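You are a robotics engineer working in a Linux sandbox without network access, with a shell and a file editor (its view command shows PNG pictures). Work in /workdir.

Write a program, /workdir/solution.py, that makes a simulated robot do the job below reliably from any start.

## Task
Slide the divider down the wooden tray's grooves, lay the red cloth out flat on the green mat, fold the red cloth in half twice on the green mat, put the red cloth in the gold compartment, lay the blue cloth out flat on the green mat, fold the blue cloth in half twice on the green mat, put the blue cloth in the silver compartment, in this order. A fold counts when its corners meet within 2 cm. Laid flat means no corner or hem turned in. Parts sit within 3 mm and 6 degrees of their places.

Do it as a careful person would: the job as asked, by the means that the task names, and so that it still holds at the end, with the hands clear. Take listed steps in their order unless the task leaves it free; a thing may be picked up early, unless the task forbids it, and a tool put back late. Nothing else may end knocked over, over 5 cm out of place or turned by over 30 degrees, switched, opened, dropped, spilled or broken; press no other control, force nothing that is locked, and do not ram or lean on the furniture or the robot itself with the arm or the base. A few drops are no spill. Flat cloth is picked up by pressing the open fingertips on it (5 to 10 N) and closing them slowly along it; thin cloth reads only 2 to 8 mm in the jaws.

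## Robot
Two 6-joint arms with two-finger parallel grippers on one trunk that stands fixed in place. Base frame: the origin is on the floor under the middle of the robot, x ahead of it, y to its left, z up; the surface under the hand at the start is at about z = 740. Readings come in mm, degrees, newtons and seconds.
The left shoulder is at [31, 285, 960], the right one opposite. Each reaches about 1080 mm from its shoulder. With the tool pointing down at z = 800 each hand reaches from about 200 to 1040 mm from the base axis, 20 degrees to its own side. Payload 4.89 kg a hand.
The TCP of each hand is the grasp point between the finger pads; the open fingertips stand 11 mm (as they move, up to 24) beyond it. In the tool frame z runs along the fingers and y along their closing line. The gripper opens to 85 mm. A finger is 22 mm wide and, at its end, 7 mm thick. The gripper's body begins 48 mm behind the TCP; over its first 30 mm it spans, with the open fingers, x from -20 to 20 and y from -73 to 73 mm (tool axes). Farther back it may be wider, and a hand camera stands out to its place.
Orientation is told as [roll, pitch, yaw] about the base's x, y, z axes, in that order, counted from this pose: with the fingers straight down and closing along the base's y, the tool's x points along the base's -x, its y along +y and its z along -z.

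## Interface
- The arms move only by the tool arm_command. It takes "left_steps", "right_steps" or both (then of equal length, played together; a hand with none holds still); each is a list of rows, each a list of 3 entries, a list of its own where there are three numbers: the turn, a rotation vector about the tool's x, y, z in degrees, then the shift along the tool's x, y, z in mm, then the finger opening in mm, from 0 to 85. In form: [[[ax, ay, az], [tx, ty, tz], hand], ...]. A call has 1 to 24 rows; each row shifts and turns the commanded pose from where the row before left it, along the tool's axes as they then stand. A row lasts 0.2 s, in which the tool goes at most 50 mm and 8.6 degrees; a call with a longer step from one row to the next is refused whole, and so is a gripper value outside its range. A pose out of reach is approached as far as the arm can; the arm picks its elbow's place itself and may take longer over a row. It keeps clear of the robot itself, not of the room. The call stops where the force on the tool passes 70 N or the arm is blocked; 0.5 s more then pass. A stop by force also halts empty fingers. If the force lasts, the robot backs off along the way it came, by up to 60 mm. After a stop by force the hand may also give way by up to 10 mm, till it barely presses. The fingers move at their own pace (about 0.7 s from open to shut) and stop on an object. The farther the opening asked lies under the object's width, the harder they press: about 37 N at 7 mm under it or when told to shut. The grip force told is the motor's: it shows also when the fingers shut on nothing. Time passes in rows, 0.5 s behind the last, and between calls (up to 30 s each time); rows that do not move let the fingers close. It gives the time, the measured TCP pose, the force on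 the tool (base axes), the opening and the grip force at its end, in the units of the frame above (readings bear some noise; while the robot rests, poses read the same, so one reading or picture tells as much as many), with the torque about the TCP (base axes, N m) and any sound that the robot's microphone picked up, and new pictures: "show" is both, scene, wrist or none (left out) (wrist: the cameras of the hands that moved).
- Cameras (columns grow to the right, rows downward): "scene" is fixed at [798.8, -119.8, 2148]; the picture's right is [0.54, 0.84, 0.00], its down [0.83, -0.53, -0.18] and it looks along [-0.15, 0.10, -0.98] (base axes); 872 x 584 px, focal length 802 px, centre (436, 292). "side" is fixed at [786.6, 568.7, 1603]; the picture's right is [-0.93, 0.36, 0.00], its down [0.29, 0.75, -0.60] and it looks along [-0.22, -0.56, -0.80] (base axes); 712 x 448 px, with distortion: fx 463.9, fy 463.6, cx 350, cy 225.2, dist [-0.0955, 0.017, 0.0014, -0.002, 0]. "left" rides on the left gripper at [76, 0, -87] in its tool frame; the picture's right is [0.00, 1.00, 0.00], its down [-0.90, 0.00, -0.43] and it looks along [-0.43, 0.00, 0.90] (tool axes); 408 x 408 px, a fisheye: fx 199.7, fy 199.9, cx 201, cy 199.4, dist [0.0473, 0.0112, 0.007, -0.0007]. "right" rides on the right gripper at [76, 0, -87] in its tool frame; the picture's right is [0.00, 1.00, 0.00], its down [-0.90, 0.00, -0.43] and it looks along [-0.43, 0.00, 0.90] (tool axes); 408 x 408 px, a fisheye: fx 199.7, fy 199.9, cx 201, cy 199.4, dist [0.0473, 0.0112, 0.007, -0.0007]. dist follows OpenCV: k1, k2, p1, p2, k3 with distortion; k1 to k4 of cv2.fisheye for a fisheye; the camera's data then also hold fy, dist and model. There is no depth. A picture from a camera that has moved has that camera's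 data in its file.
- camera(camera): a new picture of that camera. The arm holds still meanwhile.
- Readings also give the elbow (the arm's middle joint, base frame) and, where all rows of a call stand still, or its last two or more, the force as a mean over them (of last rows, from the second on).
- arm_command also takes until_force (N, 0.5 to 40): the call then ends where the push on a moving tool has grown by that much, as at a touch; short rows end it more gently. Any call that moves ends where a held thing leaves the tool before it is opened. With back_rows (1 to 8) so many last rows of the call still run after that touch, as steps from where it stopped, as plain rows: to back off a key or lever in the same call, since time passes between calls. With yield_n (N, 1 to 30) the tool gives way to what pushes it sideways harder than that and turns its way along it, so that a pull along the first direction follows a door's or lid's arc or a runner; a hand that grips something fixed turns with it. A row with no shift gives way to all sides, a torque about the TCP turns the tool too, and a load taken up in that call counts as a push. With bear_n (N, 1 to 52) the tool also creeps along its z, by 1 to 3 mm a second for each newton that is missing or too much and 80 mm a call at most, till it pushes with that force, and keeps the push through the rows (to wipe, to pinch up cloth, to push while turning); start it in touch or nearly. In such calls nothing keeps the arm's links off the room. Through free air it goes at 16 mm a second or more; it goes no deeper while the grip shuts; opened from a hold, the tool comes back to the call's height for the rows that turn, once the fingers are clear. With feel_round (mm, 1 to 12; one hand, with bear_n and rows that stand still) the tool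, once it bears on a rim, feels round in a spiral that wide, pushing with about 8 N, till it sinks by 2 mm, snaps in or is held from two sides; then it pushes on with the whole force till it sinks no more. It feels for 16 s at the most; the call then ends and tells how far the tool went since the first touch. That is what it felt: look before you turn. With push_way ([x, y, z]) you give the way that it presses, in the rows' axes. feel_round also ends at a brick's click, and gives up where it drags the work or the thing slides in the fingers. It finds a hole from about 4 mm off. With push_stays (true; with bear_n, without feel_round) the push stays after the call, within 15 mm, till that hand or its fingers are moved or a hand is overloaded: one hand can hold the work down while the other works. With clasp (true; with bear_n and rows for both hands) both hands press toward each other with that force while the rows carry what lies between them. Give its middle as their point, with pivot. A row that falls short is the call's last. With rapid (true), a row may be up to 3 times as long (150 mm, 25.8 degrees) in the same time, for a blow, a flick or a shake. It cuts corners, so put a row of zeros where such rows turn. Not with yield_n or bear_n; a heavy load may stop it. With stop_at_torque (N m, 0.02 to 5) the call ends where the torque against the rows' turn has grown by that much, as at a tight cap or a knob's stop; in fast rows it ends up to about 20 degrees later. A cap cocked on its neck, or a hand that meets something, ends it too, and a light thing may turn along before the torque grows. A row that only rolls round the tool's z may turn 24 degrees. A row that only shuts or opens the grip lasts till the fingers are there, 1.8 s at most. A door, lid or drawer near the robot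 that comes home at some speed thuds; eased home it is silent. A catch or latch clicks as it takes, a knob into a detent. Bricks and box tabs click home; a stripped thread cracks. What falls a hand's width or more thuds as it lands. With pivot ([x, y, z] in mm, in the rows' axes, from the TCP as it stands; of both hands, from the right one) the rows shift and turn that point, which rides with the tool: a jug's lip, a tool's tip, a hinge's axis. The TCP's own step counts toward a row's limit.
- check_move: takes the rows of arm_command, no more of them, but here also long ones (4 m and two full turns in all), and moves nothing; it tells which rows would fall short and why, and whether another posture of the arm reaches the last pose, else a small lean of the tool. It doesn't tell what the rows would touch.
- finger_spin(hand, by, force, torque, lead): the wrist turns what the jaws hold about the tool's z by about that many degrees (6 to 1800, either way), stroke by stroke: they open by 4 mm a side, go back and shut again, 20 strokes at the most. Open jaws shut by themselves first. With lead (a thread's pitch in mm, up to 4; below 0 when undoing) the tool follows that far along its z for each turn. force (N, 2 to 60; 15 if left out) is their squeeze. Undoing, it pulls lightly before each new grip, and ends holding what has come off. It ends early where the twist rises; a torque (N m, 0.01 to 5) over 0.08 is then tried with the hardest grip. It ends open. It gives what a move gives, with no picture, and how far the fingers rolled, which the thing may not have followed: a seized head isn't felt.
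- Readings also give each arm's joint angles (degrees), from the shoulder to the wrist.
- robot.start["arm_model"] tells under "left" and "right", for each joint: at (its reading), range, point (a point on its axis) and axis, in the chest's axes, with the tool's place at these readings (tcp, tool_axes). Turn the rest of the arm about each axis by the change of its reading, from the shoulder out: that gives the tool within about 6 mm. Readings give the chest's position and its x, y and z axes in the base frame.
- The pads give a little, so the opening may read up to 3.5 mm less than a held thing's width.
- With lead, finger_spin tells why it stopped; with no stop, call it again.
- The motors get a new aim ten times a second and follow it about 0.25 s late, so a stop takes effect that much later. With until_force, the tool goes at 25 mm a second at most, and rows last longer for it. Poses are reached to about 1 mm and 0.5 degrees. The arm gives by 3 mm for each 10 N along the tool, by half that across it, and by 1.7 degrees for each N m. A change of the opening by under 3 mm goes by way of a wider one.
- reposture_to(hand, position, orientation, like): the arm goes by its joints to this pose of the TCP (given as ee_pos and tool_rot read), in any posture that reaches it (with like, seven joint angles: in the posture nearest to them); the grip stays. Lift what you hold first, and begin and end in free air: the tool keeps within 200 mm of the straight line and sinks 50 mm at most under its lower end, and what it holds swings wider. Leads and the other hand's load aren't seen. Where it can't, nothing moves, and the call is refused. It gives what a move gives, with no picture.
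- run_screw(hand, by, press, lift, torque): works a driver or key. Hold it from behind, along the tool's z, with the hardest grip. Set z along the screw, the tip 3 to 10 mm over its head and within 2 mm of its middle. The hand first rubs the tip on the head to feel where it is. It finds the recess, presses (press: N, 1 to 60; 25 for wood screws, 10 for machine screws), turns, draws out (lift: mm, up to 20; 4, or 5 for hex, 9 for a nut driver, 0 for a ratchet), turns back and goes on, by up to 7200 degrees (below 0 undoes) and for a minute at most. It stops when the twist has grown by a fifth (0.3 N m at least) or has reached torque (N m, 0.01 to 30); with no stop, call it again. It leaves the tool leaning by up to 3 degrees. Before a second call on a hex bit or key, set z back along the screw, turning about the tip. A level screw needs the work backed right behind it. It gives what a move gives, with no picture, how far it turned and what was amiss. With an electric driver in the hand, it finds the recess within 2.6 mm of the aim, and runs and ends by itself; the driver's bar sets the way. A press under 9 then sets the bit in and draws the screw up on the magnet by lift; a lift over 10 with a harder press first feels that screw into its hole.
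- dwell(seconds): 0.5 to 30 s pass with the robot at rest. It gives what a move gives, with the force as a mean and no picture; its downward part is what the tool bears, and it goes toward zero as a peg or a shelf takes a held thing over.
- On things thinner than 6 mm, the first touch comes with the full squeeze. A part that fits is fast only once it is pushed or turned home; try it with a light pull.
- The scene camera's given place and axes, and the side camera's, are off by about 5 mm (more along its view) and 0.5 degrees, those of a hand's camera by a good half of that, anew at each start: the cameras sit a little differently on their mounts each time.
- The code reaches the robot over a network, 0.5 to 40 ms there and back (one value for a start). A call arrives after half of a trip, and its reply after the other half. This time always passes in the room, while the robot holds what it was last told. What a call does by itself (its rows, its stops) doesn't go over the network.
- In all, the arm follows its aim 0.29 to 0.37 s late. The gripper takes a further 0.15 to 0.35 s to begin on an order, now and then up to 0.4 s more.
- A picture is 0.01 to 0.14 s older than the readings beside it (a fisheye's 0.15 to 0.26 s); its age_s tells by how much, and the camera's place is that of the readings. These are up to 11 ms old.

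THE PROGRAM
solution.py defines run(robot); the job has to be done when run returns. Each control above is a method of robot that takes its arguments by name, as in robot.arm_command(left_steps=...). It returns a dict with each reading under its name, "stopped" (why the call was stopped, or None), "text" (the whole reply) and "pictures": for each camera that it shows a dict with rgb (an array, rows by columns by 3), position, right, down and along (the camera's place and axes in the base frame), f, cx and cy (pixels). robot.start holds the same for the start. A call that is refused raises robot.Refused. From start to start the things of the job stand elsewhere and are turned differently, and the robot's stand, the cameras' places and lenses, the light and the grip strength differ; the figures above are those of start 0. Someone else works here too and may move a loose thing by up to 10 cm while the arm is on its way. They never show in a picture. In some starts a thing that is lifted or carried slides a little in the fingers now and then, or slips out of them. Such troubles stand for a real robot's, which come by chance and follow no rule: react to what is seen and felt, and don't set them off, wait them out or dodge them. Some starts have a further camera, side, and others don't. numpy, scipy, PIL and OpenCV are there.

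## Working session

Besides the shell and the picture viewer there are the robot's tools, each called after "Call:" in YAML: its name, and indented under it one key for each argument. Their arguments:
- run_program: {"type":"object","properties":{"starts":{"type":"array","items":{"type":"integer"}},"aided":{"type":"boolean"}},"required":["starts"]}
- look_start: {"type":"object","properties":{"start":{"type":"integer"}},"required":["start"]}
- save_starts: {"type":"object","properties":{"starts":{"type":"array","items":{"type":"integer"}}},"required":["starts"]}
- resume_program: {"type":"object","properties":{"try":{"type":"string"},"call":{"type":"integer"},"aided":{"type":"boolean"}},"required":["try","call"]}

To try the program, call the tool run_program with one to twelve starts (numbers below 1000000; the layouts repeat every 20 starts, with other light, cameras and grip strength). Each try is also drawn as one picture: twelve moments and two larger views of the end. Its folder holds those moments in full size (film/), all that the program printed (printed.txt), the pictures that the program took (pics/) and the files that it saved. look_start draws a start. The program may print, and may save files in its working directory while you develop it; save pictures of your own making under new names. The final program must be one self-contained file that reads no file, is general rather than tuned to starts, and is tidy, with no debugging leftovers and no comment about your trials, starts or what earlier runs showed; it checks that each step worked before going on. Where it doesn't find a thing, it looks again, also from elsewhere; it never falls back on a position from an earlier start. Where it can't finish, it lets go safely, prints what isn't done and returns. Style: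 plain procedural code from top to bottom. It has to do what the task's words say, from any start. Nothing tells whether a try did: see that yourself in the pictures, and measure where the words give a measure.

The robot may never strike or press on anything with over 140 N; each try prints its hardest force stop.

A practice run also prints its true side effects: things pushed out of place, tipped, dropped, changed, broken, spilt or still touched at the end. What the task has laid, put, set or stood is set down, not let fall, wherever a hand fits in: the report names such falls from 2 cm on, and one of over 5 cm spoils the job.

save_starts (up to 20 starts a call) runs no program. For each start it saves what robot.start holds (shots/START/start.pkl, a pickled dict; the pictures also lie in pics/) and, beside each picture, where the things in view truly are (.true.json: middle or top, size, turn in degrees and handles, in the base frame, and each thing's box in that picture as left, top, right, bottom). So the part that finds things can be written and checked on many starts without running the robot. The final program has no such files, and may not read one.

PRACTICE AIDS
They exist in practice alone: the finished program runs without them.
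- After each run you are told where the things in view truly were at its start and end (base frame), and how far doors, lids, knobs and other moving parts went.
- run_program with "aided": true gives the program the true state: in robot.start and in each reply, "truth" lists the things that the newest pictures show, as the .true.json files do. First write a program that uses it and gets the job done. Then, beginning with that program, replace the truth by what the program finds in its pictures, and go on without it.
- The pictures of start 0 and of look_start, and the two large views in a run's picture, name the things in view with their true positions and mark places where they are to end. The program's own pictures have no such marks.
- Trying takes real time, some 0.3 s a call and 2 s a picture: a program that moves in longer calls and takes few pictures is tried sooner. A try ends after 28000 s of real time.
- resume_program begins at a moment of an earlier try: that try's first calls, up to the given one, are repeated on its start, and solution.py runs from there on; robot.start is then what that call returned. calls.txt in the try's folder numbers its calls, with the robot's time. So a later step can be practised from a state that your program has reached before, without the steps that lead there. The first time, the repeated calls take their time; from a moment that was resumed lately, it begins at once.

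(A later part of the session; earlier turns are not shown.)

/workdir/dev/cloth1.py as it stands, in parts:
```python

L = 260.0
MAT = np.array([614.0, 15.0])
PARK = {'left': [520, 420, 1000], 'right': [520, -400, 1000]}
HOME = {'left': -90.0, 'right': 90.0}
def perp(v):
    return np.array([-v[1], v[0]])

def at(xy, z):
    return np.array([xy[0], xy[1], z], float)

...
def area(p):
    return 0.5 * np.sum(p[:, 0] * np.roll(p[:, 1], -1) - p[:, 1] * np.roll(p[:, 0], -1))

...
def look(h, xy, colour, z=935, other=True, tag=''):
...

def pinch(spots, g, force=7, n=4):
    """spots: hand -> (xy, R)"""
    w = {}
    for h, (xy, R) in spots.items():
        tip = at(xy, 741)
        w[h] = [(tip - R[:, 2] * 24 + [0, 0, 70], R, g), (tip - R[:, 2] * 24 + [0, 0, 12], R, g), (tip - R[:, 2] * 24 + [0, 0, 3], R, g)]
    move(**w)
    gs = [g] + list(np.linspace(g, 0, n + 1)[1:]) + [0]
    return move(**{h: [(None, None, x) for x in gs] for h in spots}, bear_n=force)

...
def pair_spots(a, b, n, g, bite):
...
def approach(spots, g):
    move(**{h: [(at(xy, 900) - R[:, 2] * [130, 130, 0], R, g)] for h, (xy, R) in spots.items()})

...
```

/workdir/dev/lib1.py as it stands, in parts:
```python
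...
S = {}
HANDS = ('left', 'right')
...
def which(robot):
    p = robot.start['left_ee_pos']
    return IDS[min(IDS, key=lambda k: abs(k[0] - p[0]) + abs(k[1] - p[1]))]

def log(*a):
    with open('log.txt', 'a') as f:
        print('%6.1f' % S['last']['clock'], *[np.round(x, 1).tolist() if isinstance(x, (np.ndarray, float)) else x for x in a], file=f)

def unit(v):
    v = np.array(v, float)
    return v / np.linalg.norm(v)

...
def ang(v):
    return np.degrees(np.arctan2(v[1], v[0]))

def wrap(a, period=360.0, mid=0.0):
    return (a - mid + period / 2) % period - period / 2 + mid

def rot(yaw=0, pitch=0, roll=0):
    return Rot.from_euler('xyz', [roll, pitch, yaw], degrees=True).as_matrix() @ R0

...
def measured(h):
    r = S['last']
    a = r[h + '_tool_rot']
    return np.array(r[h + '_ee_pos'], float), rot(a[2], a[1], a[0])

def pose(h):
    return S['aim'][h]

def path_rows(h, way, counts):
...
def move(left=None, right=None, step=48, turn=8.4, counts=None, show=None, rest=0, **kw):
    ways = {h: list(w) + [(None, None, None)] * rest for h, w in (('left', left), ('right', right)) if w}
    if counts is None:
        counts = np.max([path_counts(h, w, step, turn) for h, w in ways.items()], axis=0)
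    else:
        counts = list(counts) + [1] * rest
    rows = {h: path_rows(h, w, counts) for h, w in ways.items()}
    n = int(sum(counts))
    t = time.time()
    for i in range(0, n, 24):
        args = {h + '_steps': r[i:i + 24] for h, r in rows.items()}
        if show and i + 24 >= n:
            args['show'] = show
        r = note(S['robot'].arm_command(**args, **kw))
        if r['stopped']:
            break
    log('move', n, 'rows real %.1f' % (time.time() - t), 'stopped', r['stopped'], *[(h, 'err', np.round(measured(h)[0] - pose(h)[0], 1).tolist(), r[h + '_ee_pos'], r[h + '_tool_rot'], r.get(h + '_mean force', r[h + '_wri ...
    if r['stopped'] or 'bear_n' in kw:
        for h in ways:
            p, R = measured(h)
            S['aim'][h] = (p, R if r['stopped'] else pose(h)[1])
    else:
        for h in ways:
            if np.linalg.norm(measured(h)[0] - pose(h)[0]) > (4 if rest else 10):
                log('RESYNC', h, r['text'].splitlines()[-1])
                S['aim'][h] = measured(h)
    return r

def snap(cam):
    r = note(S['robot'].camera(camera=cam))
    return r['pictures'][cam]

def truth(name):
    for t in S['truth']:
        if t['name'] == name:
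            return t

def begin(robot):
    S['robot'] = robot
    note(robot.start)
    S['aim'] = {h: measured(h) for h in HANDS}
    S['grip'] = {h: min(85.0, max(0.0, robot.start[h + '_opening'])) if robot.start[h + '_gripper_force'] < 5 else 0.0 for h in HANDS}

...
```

View /workdir/pics/a.png

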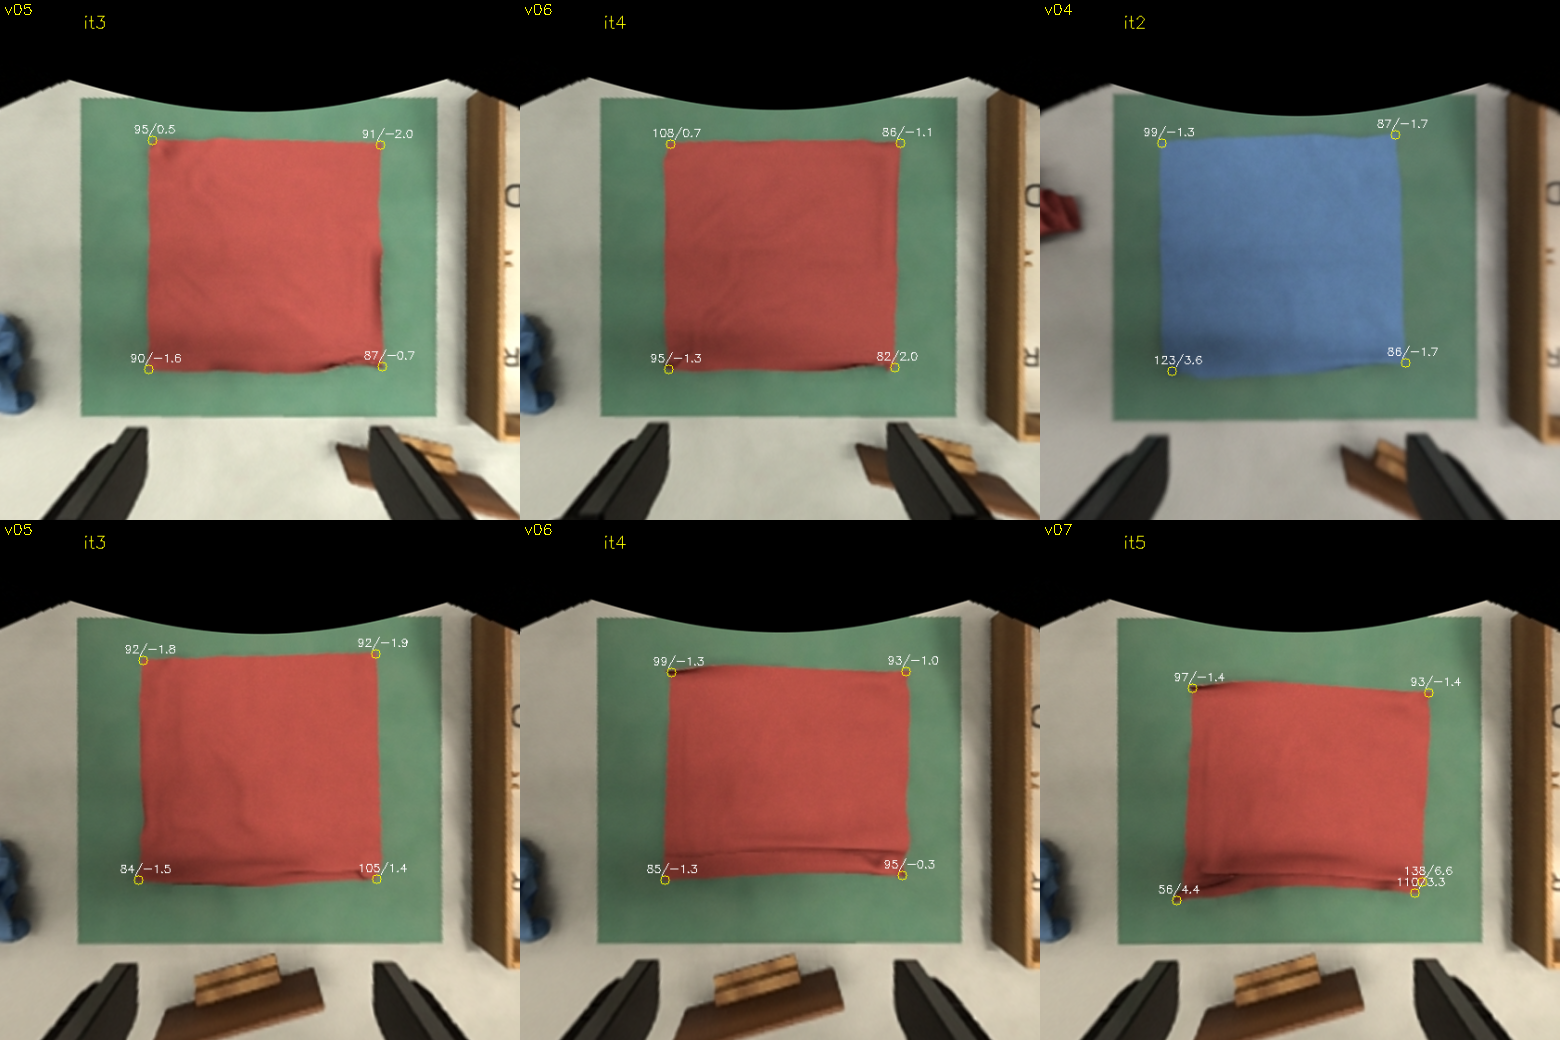

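```bash
cd /workdir; awk '$2>119 && $2<124' runs/005_start4/calls.txt; cd dev; sed -i 's/^L = 260.0/L = 250.0/; s/h = HANDS\[c\[.tip.\]\[1\] < MAT\[1\]\]/h = HANDS[int(c["tip"][1] < MAT[1])]/' cloth1.py
cat >> cloth1.py <<'E'

def film(hands, tag):
    for h in hands:
        pic = snap(h)
        im = cv2.resize(pic['rgb'][170:280, 141:261, ::-1], None, fx=2, fy=2, interpolation=cv2.INTER_CUBIC)
        im = (255 * (im / 255.0) ** 0.7).astype(np.uint8)
        cv2.putText(im, '%s %.1f' % (tag, S['last'][h + '_opening']), (2, 12), 0, 0.45, (0, 255, 255), 1)
        S.setdefault('film' + h, []).append(im)
    rows = []
    for h in HANDS:
        f = S.get('film' + h, [])
        f = f + [np.zeros((220, 240, 3), np.uint8)] * (-len(f) % S.get('cols', 6))
        rows += [np.hstack(f[i:i + S.get('cols', 6)]) for i in range(0, len(f), S.get('cols', 6))]
    cv2.imwrite('close.png', np.vstack(rows))

def four(cs):
    tips = sorted([c['tip'] for c in sorted(cs, key=lambda c: c['cost'])[:4]], key=lambda t: t[0])
    return sorted(tips[:2], key=lambda t: -t[1]), sorted(tips[2:], key=lambda t: -t[1])
E
cat > e5.py <<'E'
def run(robot):
    begin(robot)
    for side, P in ((0, {'left': (28, -2), 'right': (28, 7)}), (1, {'left': (24, -4), 'right': (24, 2)})):
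        p, cs = look('right', MAT, 'red')
        near, far = four(cs)
        n = unit(far[0] + far[1] - near[0] - near[1]) * (1 - 2 * side)
        a, b = (near, far)[side]
        sp = {h: pair_spots(a, b, n, *P[h])[0][h] for h in HANDS}
        approach(sp, 28)
        move(**{h: [(at(sp[h][0], 790), None, P[h][0]), (at(sp[h][0], 768), None, None)] for h in HANDS})
        move(**{h: [(None, None, None)] * 2 for h in HANDS}, bear_n=7)
        film(HANDS, 'press')
        move(**{h: [(None, None, P[h][0] * f) for f in (0.75, 0.5)] for h in HANDS}, bear_n=7)
        film(HANDS, 'half')
        move(**{h: [(None, None, P[h][0] * f) for f in (0.25, 0, 0)] for h in HANDS}, bear_n=7)
        film(HANDS, 'shut')
        move(**{h: [(at(sp[h][0], 820), None, 0)] for h in HANDS}, rest=1)
        film(HANDS, 'up')
        move(**{h: [(at(sp[h][0] - n * 5, 768), None, 0)] for h in HANDS}, rest=1)
        move(**{h: [(None, None, None)] for h in HANDS}, bear_n=3)
        move(**{h: [(pose(h)[0] - at(n * g / 2, 0), None, g) for g in (7, 14, 21, 28, 35)] for h in HANDS}, bear_n=3)
        film(HANDS, 'open')
        move(**{h: [(pose(h)[0] + [0, 0, 30], None, None)] for h in HANDS}, rest=1)
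        film(HANDS, 'off')
    look('right', MAT, 'red')
E
cat lib1.py cloth1.py e5.py > ../solution.py
```

```text
44 119.6 s arm_command
45 122.9 s arm_command
46 122.9 s camera
```

Call:
resume_program:
  try: "005_start4"
  call: 45
  aided: true

```text
start 4: the program ran to its end; ended at 166 s after 50 calls; force stops 1, the hardest at 111 N; side effects: none; picture: runs/006_start4/film.png
truly, at the start (base frame, mm): dark divider middle [835.0, 177.0, 767.0], turned -103.0 degrees; red cloth middle [553.0, -291.0, 758.0]; green mat top [614.0, 15.0, 741.0], turned -90.0 degrees; gold compartment top [527.0, 330.0, 745.0], turned -90.0 degrees; blue cloth middle [728.0, -291.0, 757.0]; silver compartment top [701.0, 330.0, 745.0], turned -90.0 degrees; wooden cloth tray middle [614.0, 330.0, 760.0], turned -90.0 degrees; scrap tray middle [649.0, -510.0, 751.0], turned -90.0 degrees; slotted block middle [835.0, 177.0, 747.0], turned -103.0 degrees; clogged cartridge middle [534.0, -560.0, 763.0], turned -90.0 degrees; knurled filter nut middle [639.0, -660.0, 847.0], turned -90.0 degrees; filter cover middle [639.0, -660.0, 802.0], turned -90.0 degrees; white case middle [679.0, 490.0, 753.0], turned -85.0 degrees; purple case middle [589.0, 495.0, 753.0], turned -97.0 degrees; mailer right back ear middle [657.0, 580.0, 741.0], turned to 0.0 degrees (shut 90.0, open 0.0); mailer right lid wing middle [730.0, 590.0, 741.0], turned to 0.0 degrees (shut 90.0, open 0.0)
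truly, at the end (base frame, mm): dark divider middle [835.0, 177.0, 767.0], turned -103.0 degrees; red cloth middle [643.0, 16.0, 745.0]; green mat top [614.0, 15.0, 741.0], turned -90.0 degrees; gold compartment top [527.0, 330.0, 745.0], turned -90.0 degrees; blue cloth middle [728.0, -291.0, 757.0]; silver compartment top [701.0, 330.0, 745.0], turned -90.0 degrees; purple case middle [589.0, 495.0, 753.0], turned -97.0 degrees; wooden cloth tray middle [614.0, 330.0, 760.0], turned -90.0 degrees; slotted block middle [835.0, 177.0, 747.0], turned -103.0 degrees; white case middle [679.0, 490.0, 753.0], turned -85.0 degrees; mailer right front ear middle [506.0, 580.0, 741.0], turned to 0.0 degrees (shut 90.0, open 0.0); mailer right side middle [582.0, 580.0, 741.0], turned to 0.0 degrees (shut 90.0, open 0.0); mailer right back ear middle [657.0, 580.0, 741.0], turned to 0.0 degrees (shut 90.0, open 0.0); mailer right lid wing middle [730.0, 590.0, 741.0], turned to 0.0 degrees (shut 90.0, open 0.0); mailer front wall middle [507.0, 695.0, 741.0], turned to -0.0 degrees (shut 90.0, open 0.0); mailer wall top middle [485.0, 695.0, 741.0], turned to -0.0 degrees (shut 90.0, open 0.0)
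truly, parts that move: mailer right back ear turns from 90 (shut) to 0 (open) degrees: 0 at the start, 0 to 0 on the way, 0 at the end; mailer right lid wing turns from 90 (shut) to 0 (open) degrees: 0 at the start, 0 to 0 on the way, 0 at the end; mailer right front ear turns from 90 (shut) to 0 (open) degrees: 0 at the start, 0 to 0 on the way, 0 at the end; mailer right side turns from 90 (shut) to 0 (open) degrees: 0 at the start, 0 to 0 on the way, 0 at the end; mailer front wall turns from 90 (shut) to 0 (open) degrees: -0 at the start, -0 to -0 on the way, -0 at the end; mailer wall top turns from 90 (shut) to 0 (open) degrees: -0 at the start, -0 to -0 on the way, -0 at the end; mailer inner wall turns from 90 (shut) to 0 (open) degrees: -0 at the start, -0 to -0 on the way, -0 at the end
```

```bash
cd /workdir; d=$(ls -d runs/006*); echo $d; grep -E "TRUTH|LOOK|RESYNC|Trace" $d/log.txt | cut -c1-220; python3 - <<E
import cv2,numpy as np,glob
a=cv2.imread('$d/close.png'); b=np.hstack([cv2.imread(f)[90:-90,90:-90] for f in sorted(glob.glob('$d/v*.png'))])
cv2.imwrite('pics/a.png',np.vstack([a,cv2.copyMakeBorder(b,0,0,0,a.shape[1]-b.shape[1],0)]))
E
```

```text
runs/006_start4
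 127.4 LOOK 1  area 47263.4 [([544.0, -121.0], 90, np.float64(1.6), [187.0, 62.0]), ([612.0, -116.0], 163, np.float64(9.3), [8.0, 14.0]), ([720.0, -110.0], 81, np.float64(-0.7), [96.0, 255.0]), ([738.0, 143.0], 85, np.fl
 127.4 TRUTH [[542.0, 131.0, 753.0], [550.0, -120.0, 742.0], [720.0, -106.0, 753.0], [740.0, 144.0, 746.0]] 769.0
 146.0 LOOK 2  area 48995.3 [([529.0, -118.0], 98, np.float64(1.3), [247.0, 19.0]), ([721.0, -110.0], 81, np.float64(-1.0), [149.0, 256.0]), ([738.0, 143.0], 83, np.float64(-1.4), [252.0, 129.0]), ([616.0, 143.0], 183, n
 146.0 TRUTH [[533.0, 131.0, 749.0], [528.0, -119.0, 742.0], [720.0, -106.0, 753.0], [740.0, 143.0, 746.0]] 764.0
 157.7 RESYNC left stops so far: 1, the hardest at 111 N
 166.1 LOOK 3  area 55710.3 [([528.0, -114.0], 95, np.float64(-0.2), [243.0, 44.0]), ([741.0, -107.0], 94, np.float64(-1.6), [209.0, 130.0]), ([748.0, 137.0], 100, np.float64(1.9), [10.0, 194.0]), ([527.0, 129.0], 81, np
 166.1 TRUTH [[533.0, 132.0, 748.0], [529.0, -117.0, 742.0], [740.0, -107.0, 748.0], [751.0, 141.0, 758.0]] 760.0
```

View /workdir/pics/a.png

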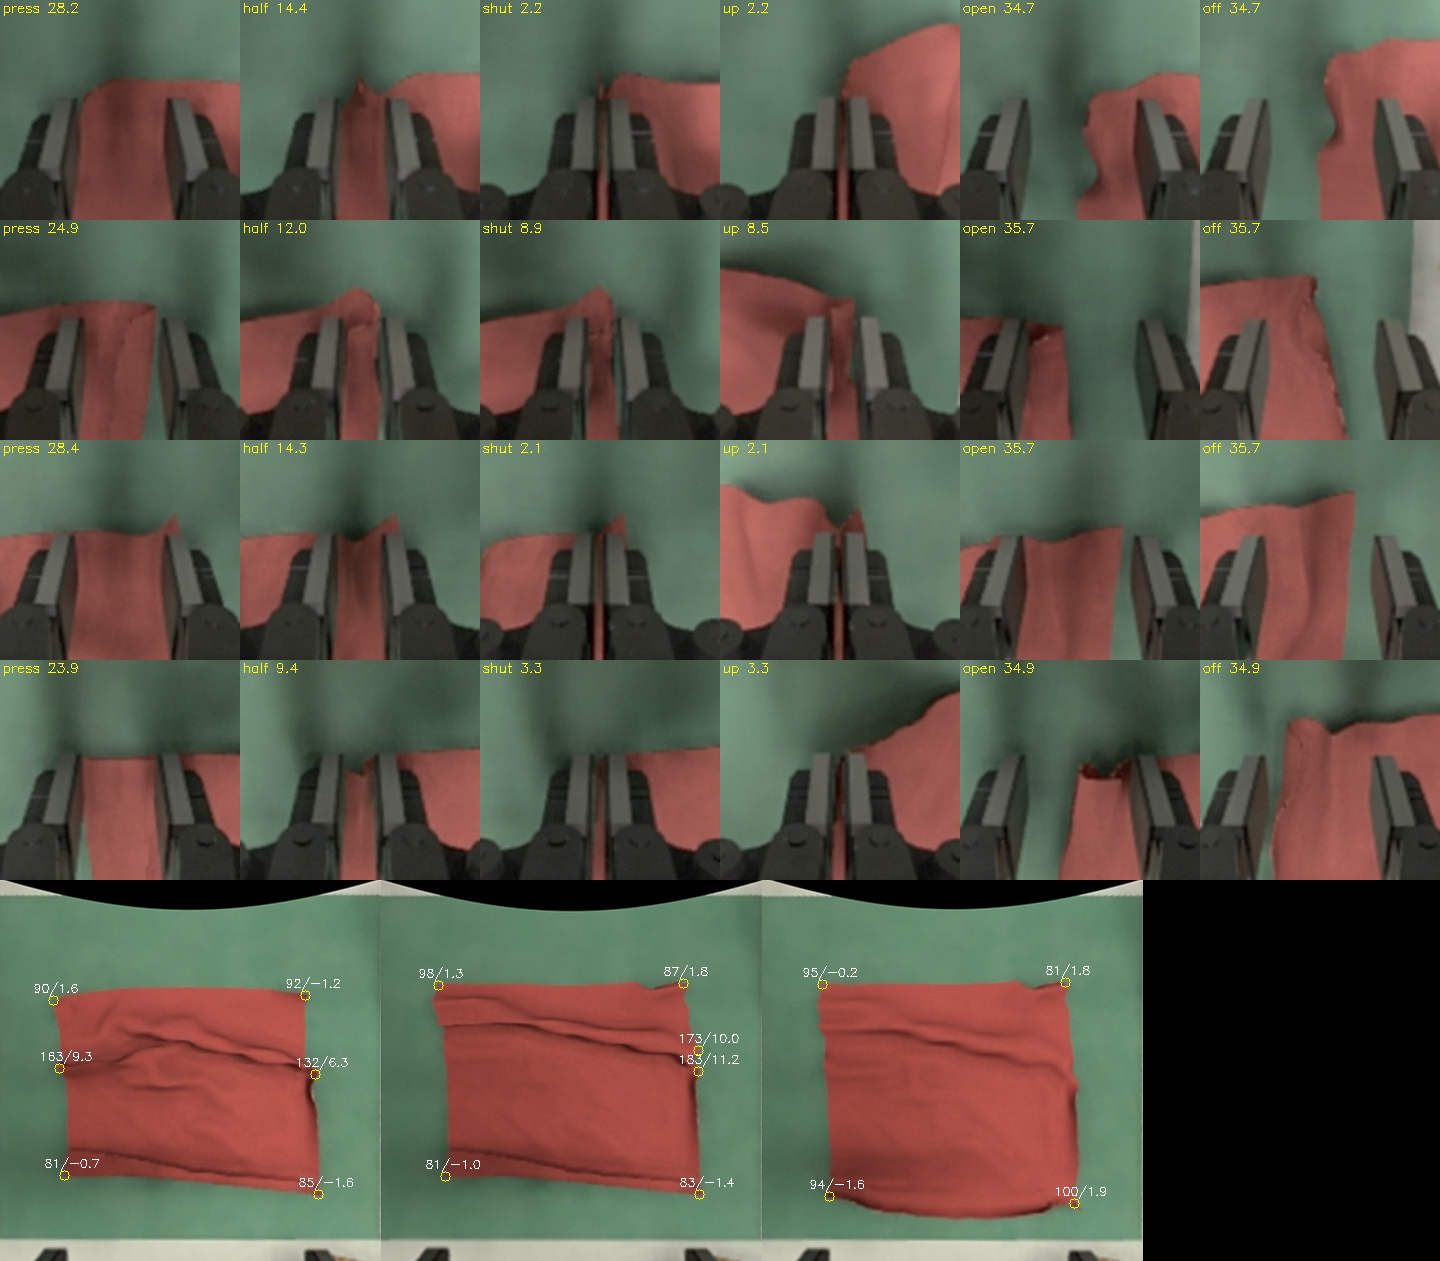

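```bash
cd /workdir; awk '$1>146 && $1<163' runs/006_start4/log.txt | grep move| sed 's/stopped None//; s/rows real//; s/err//g' | tr -d "',"| cut -c1-330
```

```text
 149.2 move 11  3.6  (left  [-2.2 0.6 0.7] [727.1 129.3 900.7] [0.2 -0.1 -93.6] [0.2 0.0 -0.6] 28.6 0.1) (right  [0.8 -1.5 -1.4] [708.8 -98.8 898.6] [-0.1 -0.3 86.0] [0.6 0.1 -0.4] 28.2 0.1)
 150.6 move 4  3.6  (left  [-1.7 0.8 0.3] [727.6 129.5 768.3] [0.3 -0.1 -93.6] [1.0 0.0 0.0] 24.2 0.1) (right  [0.7 -0.5 -1.3] [708.7 -97.8 766.7] [0.3 -0.1 86.0] [-1.3 0.6 4.7] 23.9 0.5)
 151.6 move 2  4.8  (left  [-1.3 1.0 -1.4] [728.0 129.7 766.6] [0.2 0.0 -93.6] [-0.89 0.79 5.06] 24.9 0.8) (right  [0.6 -0.4 -1.4] [708.6 -97.7 766.6] [0.4 -0.1 86.0] [-0.86 0.15 4.86] 23.9 0.8)
 154.2 move 2  10.9  (left  [0.0 -0.4 0.3] [728.0 129.3 766.9] [-0.1 0.0 -93.6] [-2.05 0.47 7.9] 12.0 2.1) (right  [-0.1 0.4 0.4] [708.5 -97.3 767.0] [0.2 -0.2 86.0] [-1.4 -0.26 6.96] 9.4 1.0)
 156.4 move 3  9.8  (left  [-0.4 -0.2 -0.1] [727.6 129.1 766.8] [-0.2 0.0 -93.7] [-1.46 0.38 6.89] 8.9 27.4) (right  [0.1 -0.1 -0.2] [708.6 -97.4 766.8] [0.1 -0.4 86.0] [-1.02 0.62 7.17] 3.3 32.5)
 157.7 move 3  6.5  (left  [-1.1 0.2 -3.9] [728.2 128.9 816.1] [0.0 0.0 -93.7] [0.0 -0.2 0.2] 8.5 26.8) (right  [0.3 -1.1 -3.8] [708.3 -98.4 816.2] [0.2 -0.3 86.0] [0.1 1.1 0.5] 3.3 32.9)
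 159.1 move 3  5.5  (left  [1.1 -0.5 0.5] [735.4 128.4 768.5] [0.0 0.0 -93.7] [0.8 0.2 0.4] 8.5 27.2) (right  [-0.6 -0.4 -1.1] [712.4 -97.4 766.9] [0.1 -0.3 86.0] [-1.6 -0.5 7.3] 2.9 32.6)
 159.9 move 1  2.9  (left  [0.9 -0.6 -0.4] [735.2 128.3 767.6] [0.0 0.0 -93.7] [0.6 0.6 0.1] 8.5 26.6) (right  [-0.6 -0.4 -1.1] [712.4 -97.4 766.9] [0.1 -0.3 86.0] [-0.9 0.0 4.0] 2.9 33.1)
 161.6 move 5  5.3  (left  [0.5 -0.5 -2.1] [753.2 128.8 765.5] [-0.1 0.0 -93.8] [-0.5 0.5 1.7] 35.7 1.1) (right  [-0.2 -0.6 -1.2] [729.7 -97.0 765.7] [0.3 -0.3 86.1] [0.5 -0.4 1.3] 34.9 0.3)
 162.8 move 2  2.4  (left  [-0.5 0.3 -0.6] [752.7 129.1 794.9] [-0.1 0.0 -93.8] [0.6 -0.4 -0.4] 35.7 0.0) (right  [-0.4 -0.3 -0.7] [729.3 -97.3 795.0] [0.1 -0.3 86.1] [0.6 0.0 -0.2] 34.9 0.0)
```

```bash
cd /workdir/dev; cat > e6.py <<'E'
def run(robot):
    begin(robot)
    move(left=[([614, 215, 900], rot(-90), 28)], right=[([614, -185, 900], rot(90), 28)], rest=2)
    out = open('map.txt', 'w')
    texts = set()
    def feasible(c, gap, delta, lean, tilt=0):
        rows = {}
        for h, s in (('left', 1), ('right', -1)):
            keep = pose(h)
            way = []
            for d, gp, z in ((delta / 2, 400, 900), (delta, 360, 850), (delta, gap, 745)):
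                e = np.array([np.cos(np.radians(90 + d)), np.sin(np.radians(90 + d))])
                R = Rot.from_rotvec(np.radians(tilt) * at(e, 0)).as_matrix() @ Rot.from_rotvec(-np.radians(lean) * s * at([e[1], -e[0]], 0)).as_matrix() @ rot(HOME[h] + d)
                way.append((at(c + s * e * gp / 2, z) - 24 * R[:, 2], R, 28))
            rows[h + '_steps'] = path_rows(h, way, [1, 1, 1])
            S['aim'][h] = keep
        t = robot.check_move(**rows)['text']
        if len(texts) < 6: texts.add(t)
        return t == 'every row is in reach'
    for c in (MAT,):
        for gap in (70, 100, 140, 180, 224):
            line = []
            for delta in (-90, -60, -30, 0, 30, 60, 90):
                ok = [l for l in (0, 5, 10, 15, 20, 28) if feasible(c, gap, delta, l)]
                line.append('%d:%s' % (delta, ok))
            print(c, gap, *line, file=out)
    for t in texts: print(t, file=out)
    for gap, lean in ((140, 0), (100, 0), (70, 0), (70, 10)):
        sp = {h: ([614, 15 + s * gap / 2, 850], Rot.from_rotvec([-np.radians(lean) * s, 0, 0]).as_matrix() @ rot(HOME[h])) for h, s in (('left', 1), ('right', -1))}
        r = move(**{h: [(*sp[h], 28)] for h in HANDS}, step=20, rest=2, show='scene')
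        print(gap, lean, r['left_ee_pos'], r['right_ee_pos'], [l for l in r['text'].splitlines() if not l.startswith(('left_', 'right_', 'chest', 'clock'))], file=out)
    out.close()
E
cat lib1.py cloth1.py e6.py > ../solution.py; grep -n "lean" cloth1.py
```

```text
135:    lean = np.clip((190 - gap) / 6, 0, 22)
139:        R = Rot.from_rotvec(np.radians(lean) * s * at(perp(e), 0)).as_matrix() @ rot(HOME[h] + delta)
```

Call:
run_program:
  starts: [4]

```text
start 4: the program ran to its end; ended at 11 s after 215 calls; force stops 0; side effects: none; picture: runs/007_start4/film.png
truly, at the start (base frame, mm): dark divider middle [835.0, 177.0, 767.0], turned -103.0 degrees; red cloth middle [553.0, -291.0, 758.0]; green mat top [614.0, 15.0, 741.0], turned -90.0 degrees; gold compartment top [527.0, 330.0, 745.0], turned -90.0 degrees; blue cloth middle [728.0, -291.0, 757.0]; silver compartment top [701.0, 330.0, 745.0], turned -90.0 degrees; wooden cloth tray middle [614.0, 330.0, 760.0], turned -90.0 degrees; scrap tray middle [649.0, -510.0, 751.0], turned -90.0 degrees; slotted block middle [835.0, 177.0, 747.0], turned -103.0 degrees; clogged cartridge middle [534.0, -560.0, 763.0], turned -90.0 degrees; knurled filter nut middle [639.0, -660.0, 847.0], turned -90.0 degrees; filter cover middle [639.0, -660.0, 802.0], turned -90.0 degrees; white case middle [679.0, 490.0, 753.0], turned -85.0 degrees; purple case middle [589.0, 495.0, 753.0], turned -97.0 degrees; mailer right back ear middle [657.0, 580.0, 741.0], turned to 0.0 degrees (shut 90.0, open 0.0); mailer right lid wing middle [730.0, 590.0, 741.0], turned to 0.0 degrees (shut 90.0, open 0.0)
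truly, at the end (base frame, mm): dark divider middle [835.0, 177.0, 767.0], turned -103.0 degrees; red cloth middle [553.0, -291.0, 758.0]; green mat top [614.0, 15.0, 741.0], turned -90.0 degrees; gold compartment top [527.0, 330.0, 745.0], turned -90.0 degrees; blue cloth middle [728.0, -291.0, 757.0]; silver compartment top [701.0, 330.0, 745.0], turned -90.0 degrees; slotted block middle [835.0, 177.0, 747.0], turned -103.0 degrees; wooden cloth tray middle [614.0, 330.0, 760.0], turned -90.0 degrees
truly, parts that move: mailer right back ear turns from 90 (shut) to 0 (open) degrees: 0 at the start, 0 to 0 on the way, 0 at the end; mailer right lid wing turns from 90 (shut) to 0 (open) degrees: 0 at the start, 0 to 0 on the way, 0 at the end; mailer right side turns from 90 (shut) to 0 (open) degrees: 0 at the start, 0 to 0 on the way, 0 at the end; mailer right front ear turns from 90 (shut) to 0 (open) degrees: 0 at the start, 0 to 0 on the way, 0 at the end
```

```bash
cd /workdir; cat runs/007*/map.txt | cut -c1-600; ls runs/007*/pics/*scene.png
```

```text
[614.  15.] 70 -90:[10, 15] -60:[5, 10, 15, 20, 28] -30:[0, 5, 10, 15, 20, 28] 0:[0, 5, 10, 15, 20, 28] 30:[0, 5, 10, 15, 20, 28] 60:[5, 10, 15, 20, 28] 90:[]
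[614.  15.] 100 -90:[10, 15] -60:[0, 5, 10, 15, 20, 28] -30:[0, 5, 10, 15, 20, 28] 0:[0, 5, 10, 15, 20, 28] 30:[0, 5, 10, 15, 20, 28] 60:[0, 5, 10, 15, 20, 28] 90:[0, 10]
[614.  15.] 140 -90:[5, 10, 15] -60:[0, 5, 10, 15, 20, 28] -30:[0, 5, 10, 15, 20, 28] 0:[0, 5, 10, 15, 20, 28] 30:[0, 5, 10, 15, 20, 28] 60:[0, 5, 10, 15, 20, 28] 90:[5, 10]
[614.  15.] 180 -90:[5, 10, 15] -60:[0, 5, 10, 15, 20, 28] -30:[0, 5, 10, 15, 20, 28] 0:[0, 5, 10, 15, 20, 28] 30:[0, 5, 10, 15, 20, 28] 60:[0, 5, 10, 15, 20, 28] 90:[0, 5, 10]
[614.  15.] 224 -90:[0, 5, 10, 15] -60:[0, 5, 10, 15, 20, 28] -30:[0, 5, 10, 15, 20, 28] 0:[0, 5, 10, 15, 20, 28] 30:[0, 5, 10, 15, 20, 28] 60:[0, 5, 10, 15, 20, 28] 90:[0, 5, 10]
left hand would fall short: row 3 (row 3: the arm would meet the other arm; short by 13.0 mm and 0.0 degrees; another posture of the arm reaches the last pose)
right hand would fall short: row 3 (row 3: the arm would meet the other arm; short by 13.0 mm and 0.0 degrees; another posture of the arm reaches the last pose)
every row is in reach
left hand would fall short: row 3 (row 3: the arm would meet the other arm; short by 35.0 mm and 0.0 degrees; another posture of the arm reaches the last pose)
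right hand would fall short: row 3 (row 3: the arm would meet the other arm; short by 34.0 mm and 0.0 degrees; another posture of the arm reaches the last pose)
left hand would fall short: row 2, 3 (row 2: joint 3 at its end (1 is at the shoulder); short by 59.0 mm and 16.0 degrees; another posture of the arm reaches the last pose)
left hand would fall short: row 3 (row 3: the arm would meet the other arm; short by 76.0 mm and 0.0 degrees; another posture of the arm reaches the last pose)
right hand would fall short: row 3 (row 3: the arm would meet the other arm; short by 67.0 mm and 0.0 degrees; another posture of the arm reaches the last pose)
left hand would fall short: row 2 (row 2: joint 3 at its end (1 is at the shoulder); short by 18.0 mm and 5.0 degrees; another posture of the arm reaches the last pose)
140 0 [614.4, 83.9, 849.1] [614.2, -55.1, 850.0] ["left joints allow a turn about the tool's z of: [100.0, -240.0]", "right joints allow a turn about the tool's z of: [240.0, -100.0]"]
100 0 [614.5, 66.0, 849.4] [614.7, -37.1, 849.8] ["left joints allow a turn about the tool's z of: [100.0, -240.0]", "right joints allow a turn about the tool's z of: [240.0, -100.0]"]
70 0 [615.0, 65.6, 849.4] [615.1, -36.7, 849.5] ["left joints allow a turn about the tool's z of: [100.0, -240.0]", "right joints allow a turn about the tool's z of: [240.0, -100.0]", 'stops so far: 1', 'stopped in row 2 (left hand): the arm was blocked (hand on the other arm); the commanded pose is now the measured one']
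70 10 [614.0, 52.9, 850.0] [614.4, -21.7, 850.7] ["left joints allow a turn about the tool's z of: [100.0, -240.0]", "right joints allow a turn about the tool's z of: [240.0, -100.0]", 'stops so far: 1']
runs/007_start4/pics/000_scene.png
runs/007_start4/pics/212_scene.png
runs/007_start4/pics/213_scene.png
runs/007_start4/pics/214_scene.png
runs/007_start4/pics/215_scene.png
```

```bash
cd /workdir/dev; python3 - <<'E'
s=open('lib1.py').read()
a=s.index("    log('move'"); b=s.index("def snap")
s=s[:a]+'''    extra = [l for l in r['text'].splitlines() if not l.startswith(('left_', 'right_', 'chest', 'clock', 'left joints', 'right joints'))]
    log('move', n, 'real %.0f' % (time.time() - t), *['| %s e%s p%s r%s f%s o%s g%s' % (h[0], np.round(measured(h)[0] - pose(h)[0]).astype(int).tolist(), np.round(r[h + '_ee_pos'], 1).tolist(), np.round(r[h + '_tool_rot']).astype(int).tolist(), np.round(r.get(h + '_mean force', r[h + '_wrist_force'])).astype(int).tolist(), r[h + '_opening'], round(r[h+'_gripper_force'])) for h in ways], *(['EXTRA'] + extra if extra else []))
    for h in ways:
        p, R = measured(h)
        if r['stopped']:
            S['aim'][h] = (p, R)
        elif 'bear_n' in kw:
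            S['aim'][h] = (p, pose(h)[1])
        elif np.linalg.norm(p - pose(h)[0]) > (3 if rest > 1 else 12):
            log('RESYNC', h)
            S['aim'][h] = (p, R)
    return r

'''+s[b:]
open('lib1.py','w').write(s)
s=open('cloth1.py').read()
a=s.index("def pinch("); b=s.index("def film")
new='''TIP = 25.0
Z = 741.0
G = 28.0

def heading(a):
    return np.array([np.cos(np.radians(a)), np.sin(np.radians(a))])

def spin(v, a):
    return Rot.from_rotvec(np.radians(a) * at(v, 0)).as_matrix()

def yawed(a):
    return Rot.from_euler('z', a, degrees=True).as_matrix()

def tip_pose(xy, z, R, g):
    return (at(xy, Z + z) - R[:, 2] * TIP, R, g)

def tip_of(h):
    p, R = pose(h)
    return (p + R[:, 2] * TIP)[:2]

def pinch(spots, g, force=7, n=5):
    move(**{h: [tip_pose(xy - R[:2, 2] * 60, 110, R, g)] for h, (xy, R) in spots.items()})
    move(**{h: [tip_pose(xy, 45, R, g), tip_pose(xy, 12, R, g), tip_pose(xy, 4, R, g)] for h, (xy, R) in spots.items()})
    move(**{h: [(None, None, g)] * 2 for h in spots}, bear_n=force)
    r = move(**{h: [(None, None, x) for x in list(np.linspace(g, 0, n + 1)[1:]) + [0]] for h in spots}, bear_n=force)
    ok = all(r[h + '_opening'] > 0.8 for h in spots)
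    log('PINCH', [r[h + '_opening'] for h in spots])
    if not ok:
        move(**{h: [(None, None, g), (pose(h)[0] + [0, 0, 90], None, g)] for h in spots})
    return ok

def unpinch(outward, g, force=3):
    move(**{h: [(None, None, None)] * 2 for h in outward}, bear_n=force)
    move(**{h: [(pose(h)[0] + at(d * x / 2, 0), None, x) for x in np.linspace(0, g, 7)[1:]] for h, d in outward.items()}, bear_n=force, rest=1)
    move(**{h: [(pose(h)[0] + [0, 0, 15], None, None), (pose(h)[0] + [0, 0, 90], None, None)] for h in outward})

def hang_one(h, c, side):
    u = c['into']
    xy = c['tip'] + u * 24
    yaw = wrap(ang(u) + 90, 180, HOME[h] / 3)
    o = HANDS[h == 'left']
    move(**{h: [(at(xy, 900), rot(yaw), G)], o: [(PARK[o], rot(HOME[o] / 2), 85)]})
    if not pinch({h: (xy, rot(yaw))}, G + 4):
        return
    d = unit([1, side])
    turn = wrap(ang(-d) - ang(u))
    if abs(yaw + turn - HOME[h] / 3) > 150:
        turn -= 180 * np.sign(turn)
    start, end = MAT - d * 205, MAT + d * 175
    w = [(at(xy, 900), None, 0)] + [(at(xy + (start - xy) * f, min(1135, 900 + 500 * f)), rot(yaw + turn * f), 0) for f in (0.5, 1)]
    move(**{h: w})
    p = pose(h)[0]
    move(**{h: [(p + [0, 0, 40], None, 0), (p - [0, 0, 30], None, 0)] * 2 + [(p, None, 0)]}, step=150, rapid=True)
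    move(**{h: [(at(start + d * 40, 1085), None, 0), (at(end - d * 30, 790), None, 0), (at(end, 771), None, 0)]}, step=40)
    unpinch({h: d}, G + 10)

def order(a, b):
    return (a, b) if a[1] > b[1] else (b, a)

def lean_for(gap):
    return float(np.clip((135 - gap) / 4, 0, 18))

def pair_frames(a, b):
    e = unit(a - b)
    lean = lean_for(np.linalg.norm(a - b))
    delta = ang(e) - 90
    return {h: spin(perp(e), lean * s) @ rot(HOME[h] + delta) for h, s in zip(HANDS, (1, -1))}, delta

def carry(stations, R0s, delta):
    """stations: middle, tip height, heading of the pair, span, tilt"""
    w = {h: [] for h in HANDS}
    for c, z, d, span, tilt in stations:
        e = heading(90 + d)
        for h, s in zip(HANDS, (1, -1)):
            w[h].append(tip_pose(c + s * e * span / 2, z, spin(e, tilt) @ yawed(d - delta) @ R0s[h], None))
    return w

def lay_pair(a, b, n, full, mode):
    a, b = order(a, b)
    e = unit(a - b)
    bite = S['bite']
    if not full:
        mode = 'perp'
    spots, out = {}, {}
    for h, p, s in zip(HANDS, (a, b), (1, -1)):
        u = {'perp': n, 'para': -s * e, 'diag': unit(n - s * e)}[mode]
        xy = p + {'perp': n * (bite + G / 2) - s * e * 14, 'para': n * 14 - s * e * (bite + G / 2), 'diag': u * (bite + 5 + G / 2)}[mode]
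        spots[h], out[h] = xy, -u
    Rs, delta = pair_frames(spots['left'], spots['right'])
    for h in HANDS:
        extra = wrap(ang(out[h]) - ang(n), 180)
        if mode == 'para':
            extra = -HOME[h]
        Rs[h] = yawed(extra) @ Rs[h]
    if not pinch({h: (spots[h], Rs[h]) for h in HANDS}, G):
        return
    mid = (spots['left'] + spots['right']) / 2
    gap = np.linalg.norm(spots['left'] - spots['right']) - {'perp': 1, 'para': G, 'diag': G * 0.7}[mode]
    d = -(yawed(-delta) @ at(n, 0))[:2]
    reach = {'perp': bite + G, 'para': 14, 'diag': 0.7 * (bite + 5 + G)}[mode]
    end = MAT + d * (L / 2 - reach)
    hang = L - reach
    start = end - d * (hang + 85)
    top = hang + (25 if full else 75)
    st = [(mid, 40, delta, gap, 0), (mid, 110, delta, gap, 0)] + [(mid + (start - mid) * f, 110 + (top - 110) * min(1, 2 * f), delta * (1 - f), gap, 0) for f in (0.5, 1)]
    move(**carry(st, Rs, delta), rest=2)
    span = gap
    if not full or np.linalg.norm(a - b) < L - 4:
        move(**carry([(start, top, 0, gap + 40, 0)], Rs, delta), until_force=3)
        span = np.linalg.norm(tip_of('left') - tip_of('right')) - 4
    log('span', span, 'gap', gap, mode)
    move(**carry([(start, hang + 18, 0, span, 0), (start + d * 45, hang - 5, 0, span, 0), (end - d * 35, 22, 0, span, 0), (end, 4, 0, span, 0)], Rs, delta), step=35)
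    unpinch({h: (yawed(-delta) @ at(out[h], 0))[:2] for h in HANDS}, G + 12, S['press'])

def is_flat(p, cs):
    good = [c for c in cs if abs(c['angle'] - 90) < 20]
    return len(good) == 4 and area(p) > 0.955 * L * L

def choose_pair(p, cs):
    best = None
    n = len(p)
    for c in cs:
        if c['cost'] > 1.5:
            continue
        for k in (0, 1):
            options = [(p[c['ends'][k]], c['legs'][k], None)]
            options += [(m['tip'], ((m['i'] - c['i']) * (2 * k - 1)) % n, m) for m in cs if m is not c and m['cost'] < 2.5]
            for q, along, m in options:
                chord = np.linalg.norm(q - c['tip'])
                if chord < 100 or chord > 1.05 * L or along > 1.2 * L:
                    continue
                e = unit(q - c['tip'])
                if e @ c['dirs'][k] < 0.8 or (m and -e @ m['dirs'][1 - k] < 0.8):
                    continue
                full = m is not None and chord > 0.85 * L
                delta = abs(wrap(ang(e) - 90, 180))
                if delta > 70 and chord < 200:
                    continue
                score = chord / 60 - c['cost'] + 3 * full - max(0, delta - 60) / 30 + (0.5 - m['cost'] if m else 0)
                if best is None or score > best[0]:
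                    best = (score, c['tip'], q if m else q - e * 6, perp(e) * (1 if k else -1), full)
    return best

def flatten(colour, xy, mode):
    p, cs = look('right', xy, colour, z=880, tag='pile')
    hang_one('right', min(cs, key=lambda c: c['cost']), -1)
    for it in range(6):
        p, cs = look('right', MAT, colour, tag='it%d' % it)
        if p is None:
            p, cs = look('right', xy, colour, z=880, tag='pile')
            hang_one('right', sorted(cs, key=lambda c: c['cost'])[1], -1)
            continue
        if is_flat(p, cs):
            return p, cs
        best = choose_pair(p, cs)
        log('BEST', best)
        if best:
            lay_pair(*best[1:], mode)
        else:
            c = min(cs, key=lambda c: c['cost'] - np.linalg.norm(c['tip'] - p.mean(0)) / 60)
            h = HANDS[int(c['tip'][1] < MAT[1])]
            hang_one(h, c, 1 if h == 'left' else -1)
    return None, None

def fold_middle(a, b, half, turn_to, sense, g, force, tilt):
    a, b = order(a, b)
    e = unit(a - b)
    a, b = a - e * 14, b + e * 14
    Rs, delta = pair_frames(a, b)
    if not pinch({'left': (a, Rs['left']), 'right': (b, Rs['right'])}, g, force):
        return
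    film(HANDS, 'pinched')
    mid, gap = (a + b) / 2, np.linalg.norm(a - b) - 1
    d = heading(turn_to) * sense
    hang = half - g / 2
    end = MAT + d * (half / 2 - g / 2)
    start = end - d * (hang + 65)
    top = hang + 20
    st = [(mid, 40, delta, gap, 0), (mid, top, delta, gap, 0)] + [(mid + (start - mid) * f, top, delta + (turn_to - delta) * f, gap, 0) for f in (0.5, 1)]
    move(**carry(st, Rs, delta), rest=1, step=35)
    film(HANDS, 'hung')
    t = tilt * sense
    move(**carry([(start + d * 35, hang - 3, turn_to, gap, t * 0.2), (end - d * 30, 25, turn_to, gap, t * 0.9), (end, 11, turn_to, gap, t)], Rs, delta), step=25, rest=1)
    film(HANDS, 'laid')
    move(**{h: [(None, None, 14), (None, None, 14), (pose(h)[0] + at(d * 22, 8), None, 14), (pose(h)[0] + at(d * 45, 40), None, 14), (pose(h)[0] + at(d * 45, 110), None, 14)] for h in HANDS})

def box(p):
    (cx, cy), (w, h), a = cv2.minAreaRect(p.astype(np.float32))
    return np.array([cx, cy]), [(heading(a), w), (heading(a + 90), h)]

def stow(p, spine, goal, bite, g, force):
    c, axes = box(p)
    u, w = max([(s * v, w) for v, w in axes for s in (1, -1)], key=lambda x: x[0] @ spine)
    xy = c + u * (w / 2 - bite - g / 2)
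    yaw = wrap(ang(u) + 90, 180, -45)
    move(left=[(at(xy, 900), rot(yaw), g)], right=[(PARK['right'], rot(45), 85)])
    if not pinch({'left': (xy, rot(yaw))}, g, force):
        return
    film(['left'], 'pinched')
    aim = wrap(yaw, 90, 0)
    turn = -aim
    d = (yawed(turn) @ at(u, 0))[:2]
    R = rot(yaw + turn)
    hang = w - bite - g
    end = goal + d * (w / 2 - bite - g)
    start = goal - d * 65
    move(left=[tip_pose(xy - u * 20, 40, rot(yaw), 0), tip_pose(xy - u * 60, hang + 20, rot(yaw), 0), tip_pose(xy - u * 60, hang + 70, rot(yaw), 0), tip_pose(start, hang + 70, R, 0)], step=35, rest=2)
    film(['left'], 'hung')
    move(left=[tip_pose(start, hang + 20, R, 0), tip_pose(start + d * 15, hang + 2, R, 0), tip_pose(end - d * 12, 25, R, 0), tip_pose(end, 10, R, 0)], step=20)
    unpinch({'left': d}, g + 4)

'''
open('cloth1.py','w').write(s[:a]+new+s[b:])
E
cat > e7.py <<'E'
def run(robot):
    begin(robot)
    k = which(robot)
    colour = 'red' if k % 2 == 0 else 'blue'
    mode = ['perp', 'para', 'diag'][k % 3]
    S['bite'] = 7 if k < 6 else 10
    S['press'] = 3 if k < 6 else 5
    tilt = [40, 25, 50][(k // 2) % 3]
    g2, f2 = [(28, 7), (36, 10)][(k // 2) % 2]
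    bite = [7, -3, 7][k % 3]
    log('VARIANT', colour, mode, tilt, g2, f2, bite)
    try:
        p, cs = flatten(colour, np.array(truth(colour + ' cloth')['centre'][:2]), mode)
        if p is not None:
            near, far = four(cs)
            fold_middle((near[0] + far[0]) / 2, (near[1] + far[1]) / 2, L / 2, 55, 1, 28, 7, tilt)
            p, cs = look('right', MAT, colour, tag='fold1', z=900)
            c, axes = box(p)
            u, w = min(axes, key=lambda a: a[1])
            log('BOX', axes[0][1], axes[1][1])
            fold_middle(c + u * w / 2, c - u * w / 2, L / 2, 0, 1, g2, f2, tilt)
            p, cs = look('right', MAT, colour, tag='fold2', z=860)
            c, axes = box(p)
            log('BOX', axes[0][1], axes[1][1])
            goal = np.array([527.0 if colour == 'red' else 701.0, 330])
            stow(p, np.array([1.0, 0]), goal, bite, g2, f2)
            p, cs = look('left', goal, colour, tag='stowed', z=880)
    except Exception:
        import traceback
        log(traceback.format_exc())
E
cat lib1.py cloth1.py e7.py > ../solution.py
```

```text
(no output)
```

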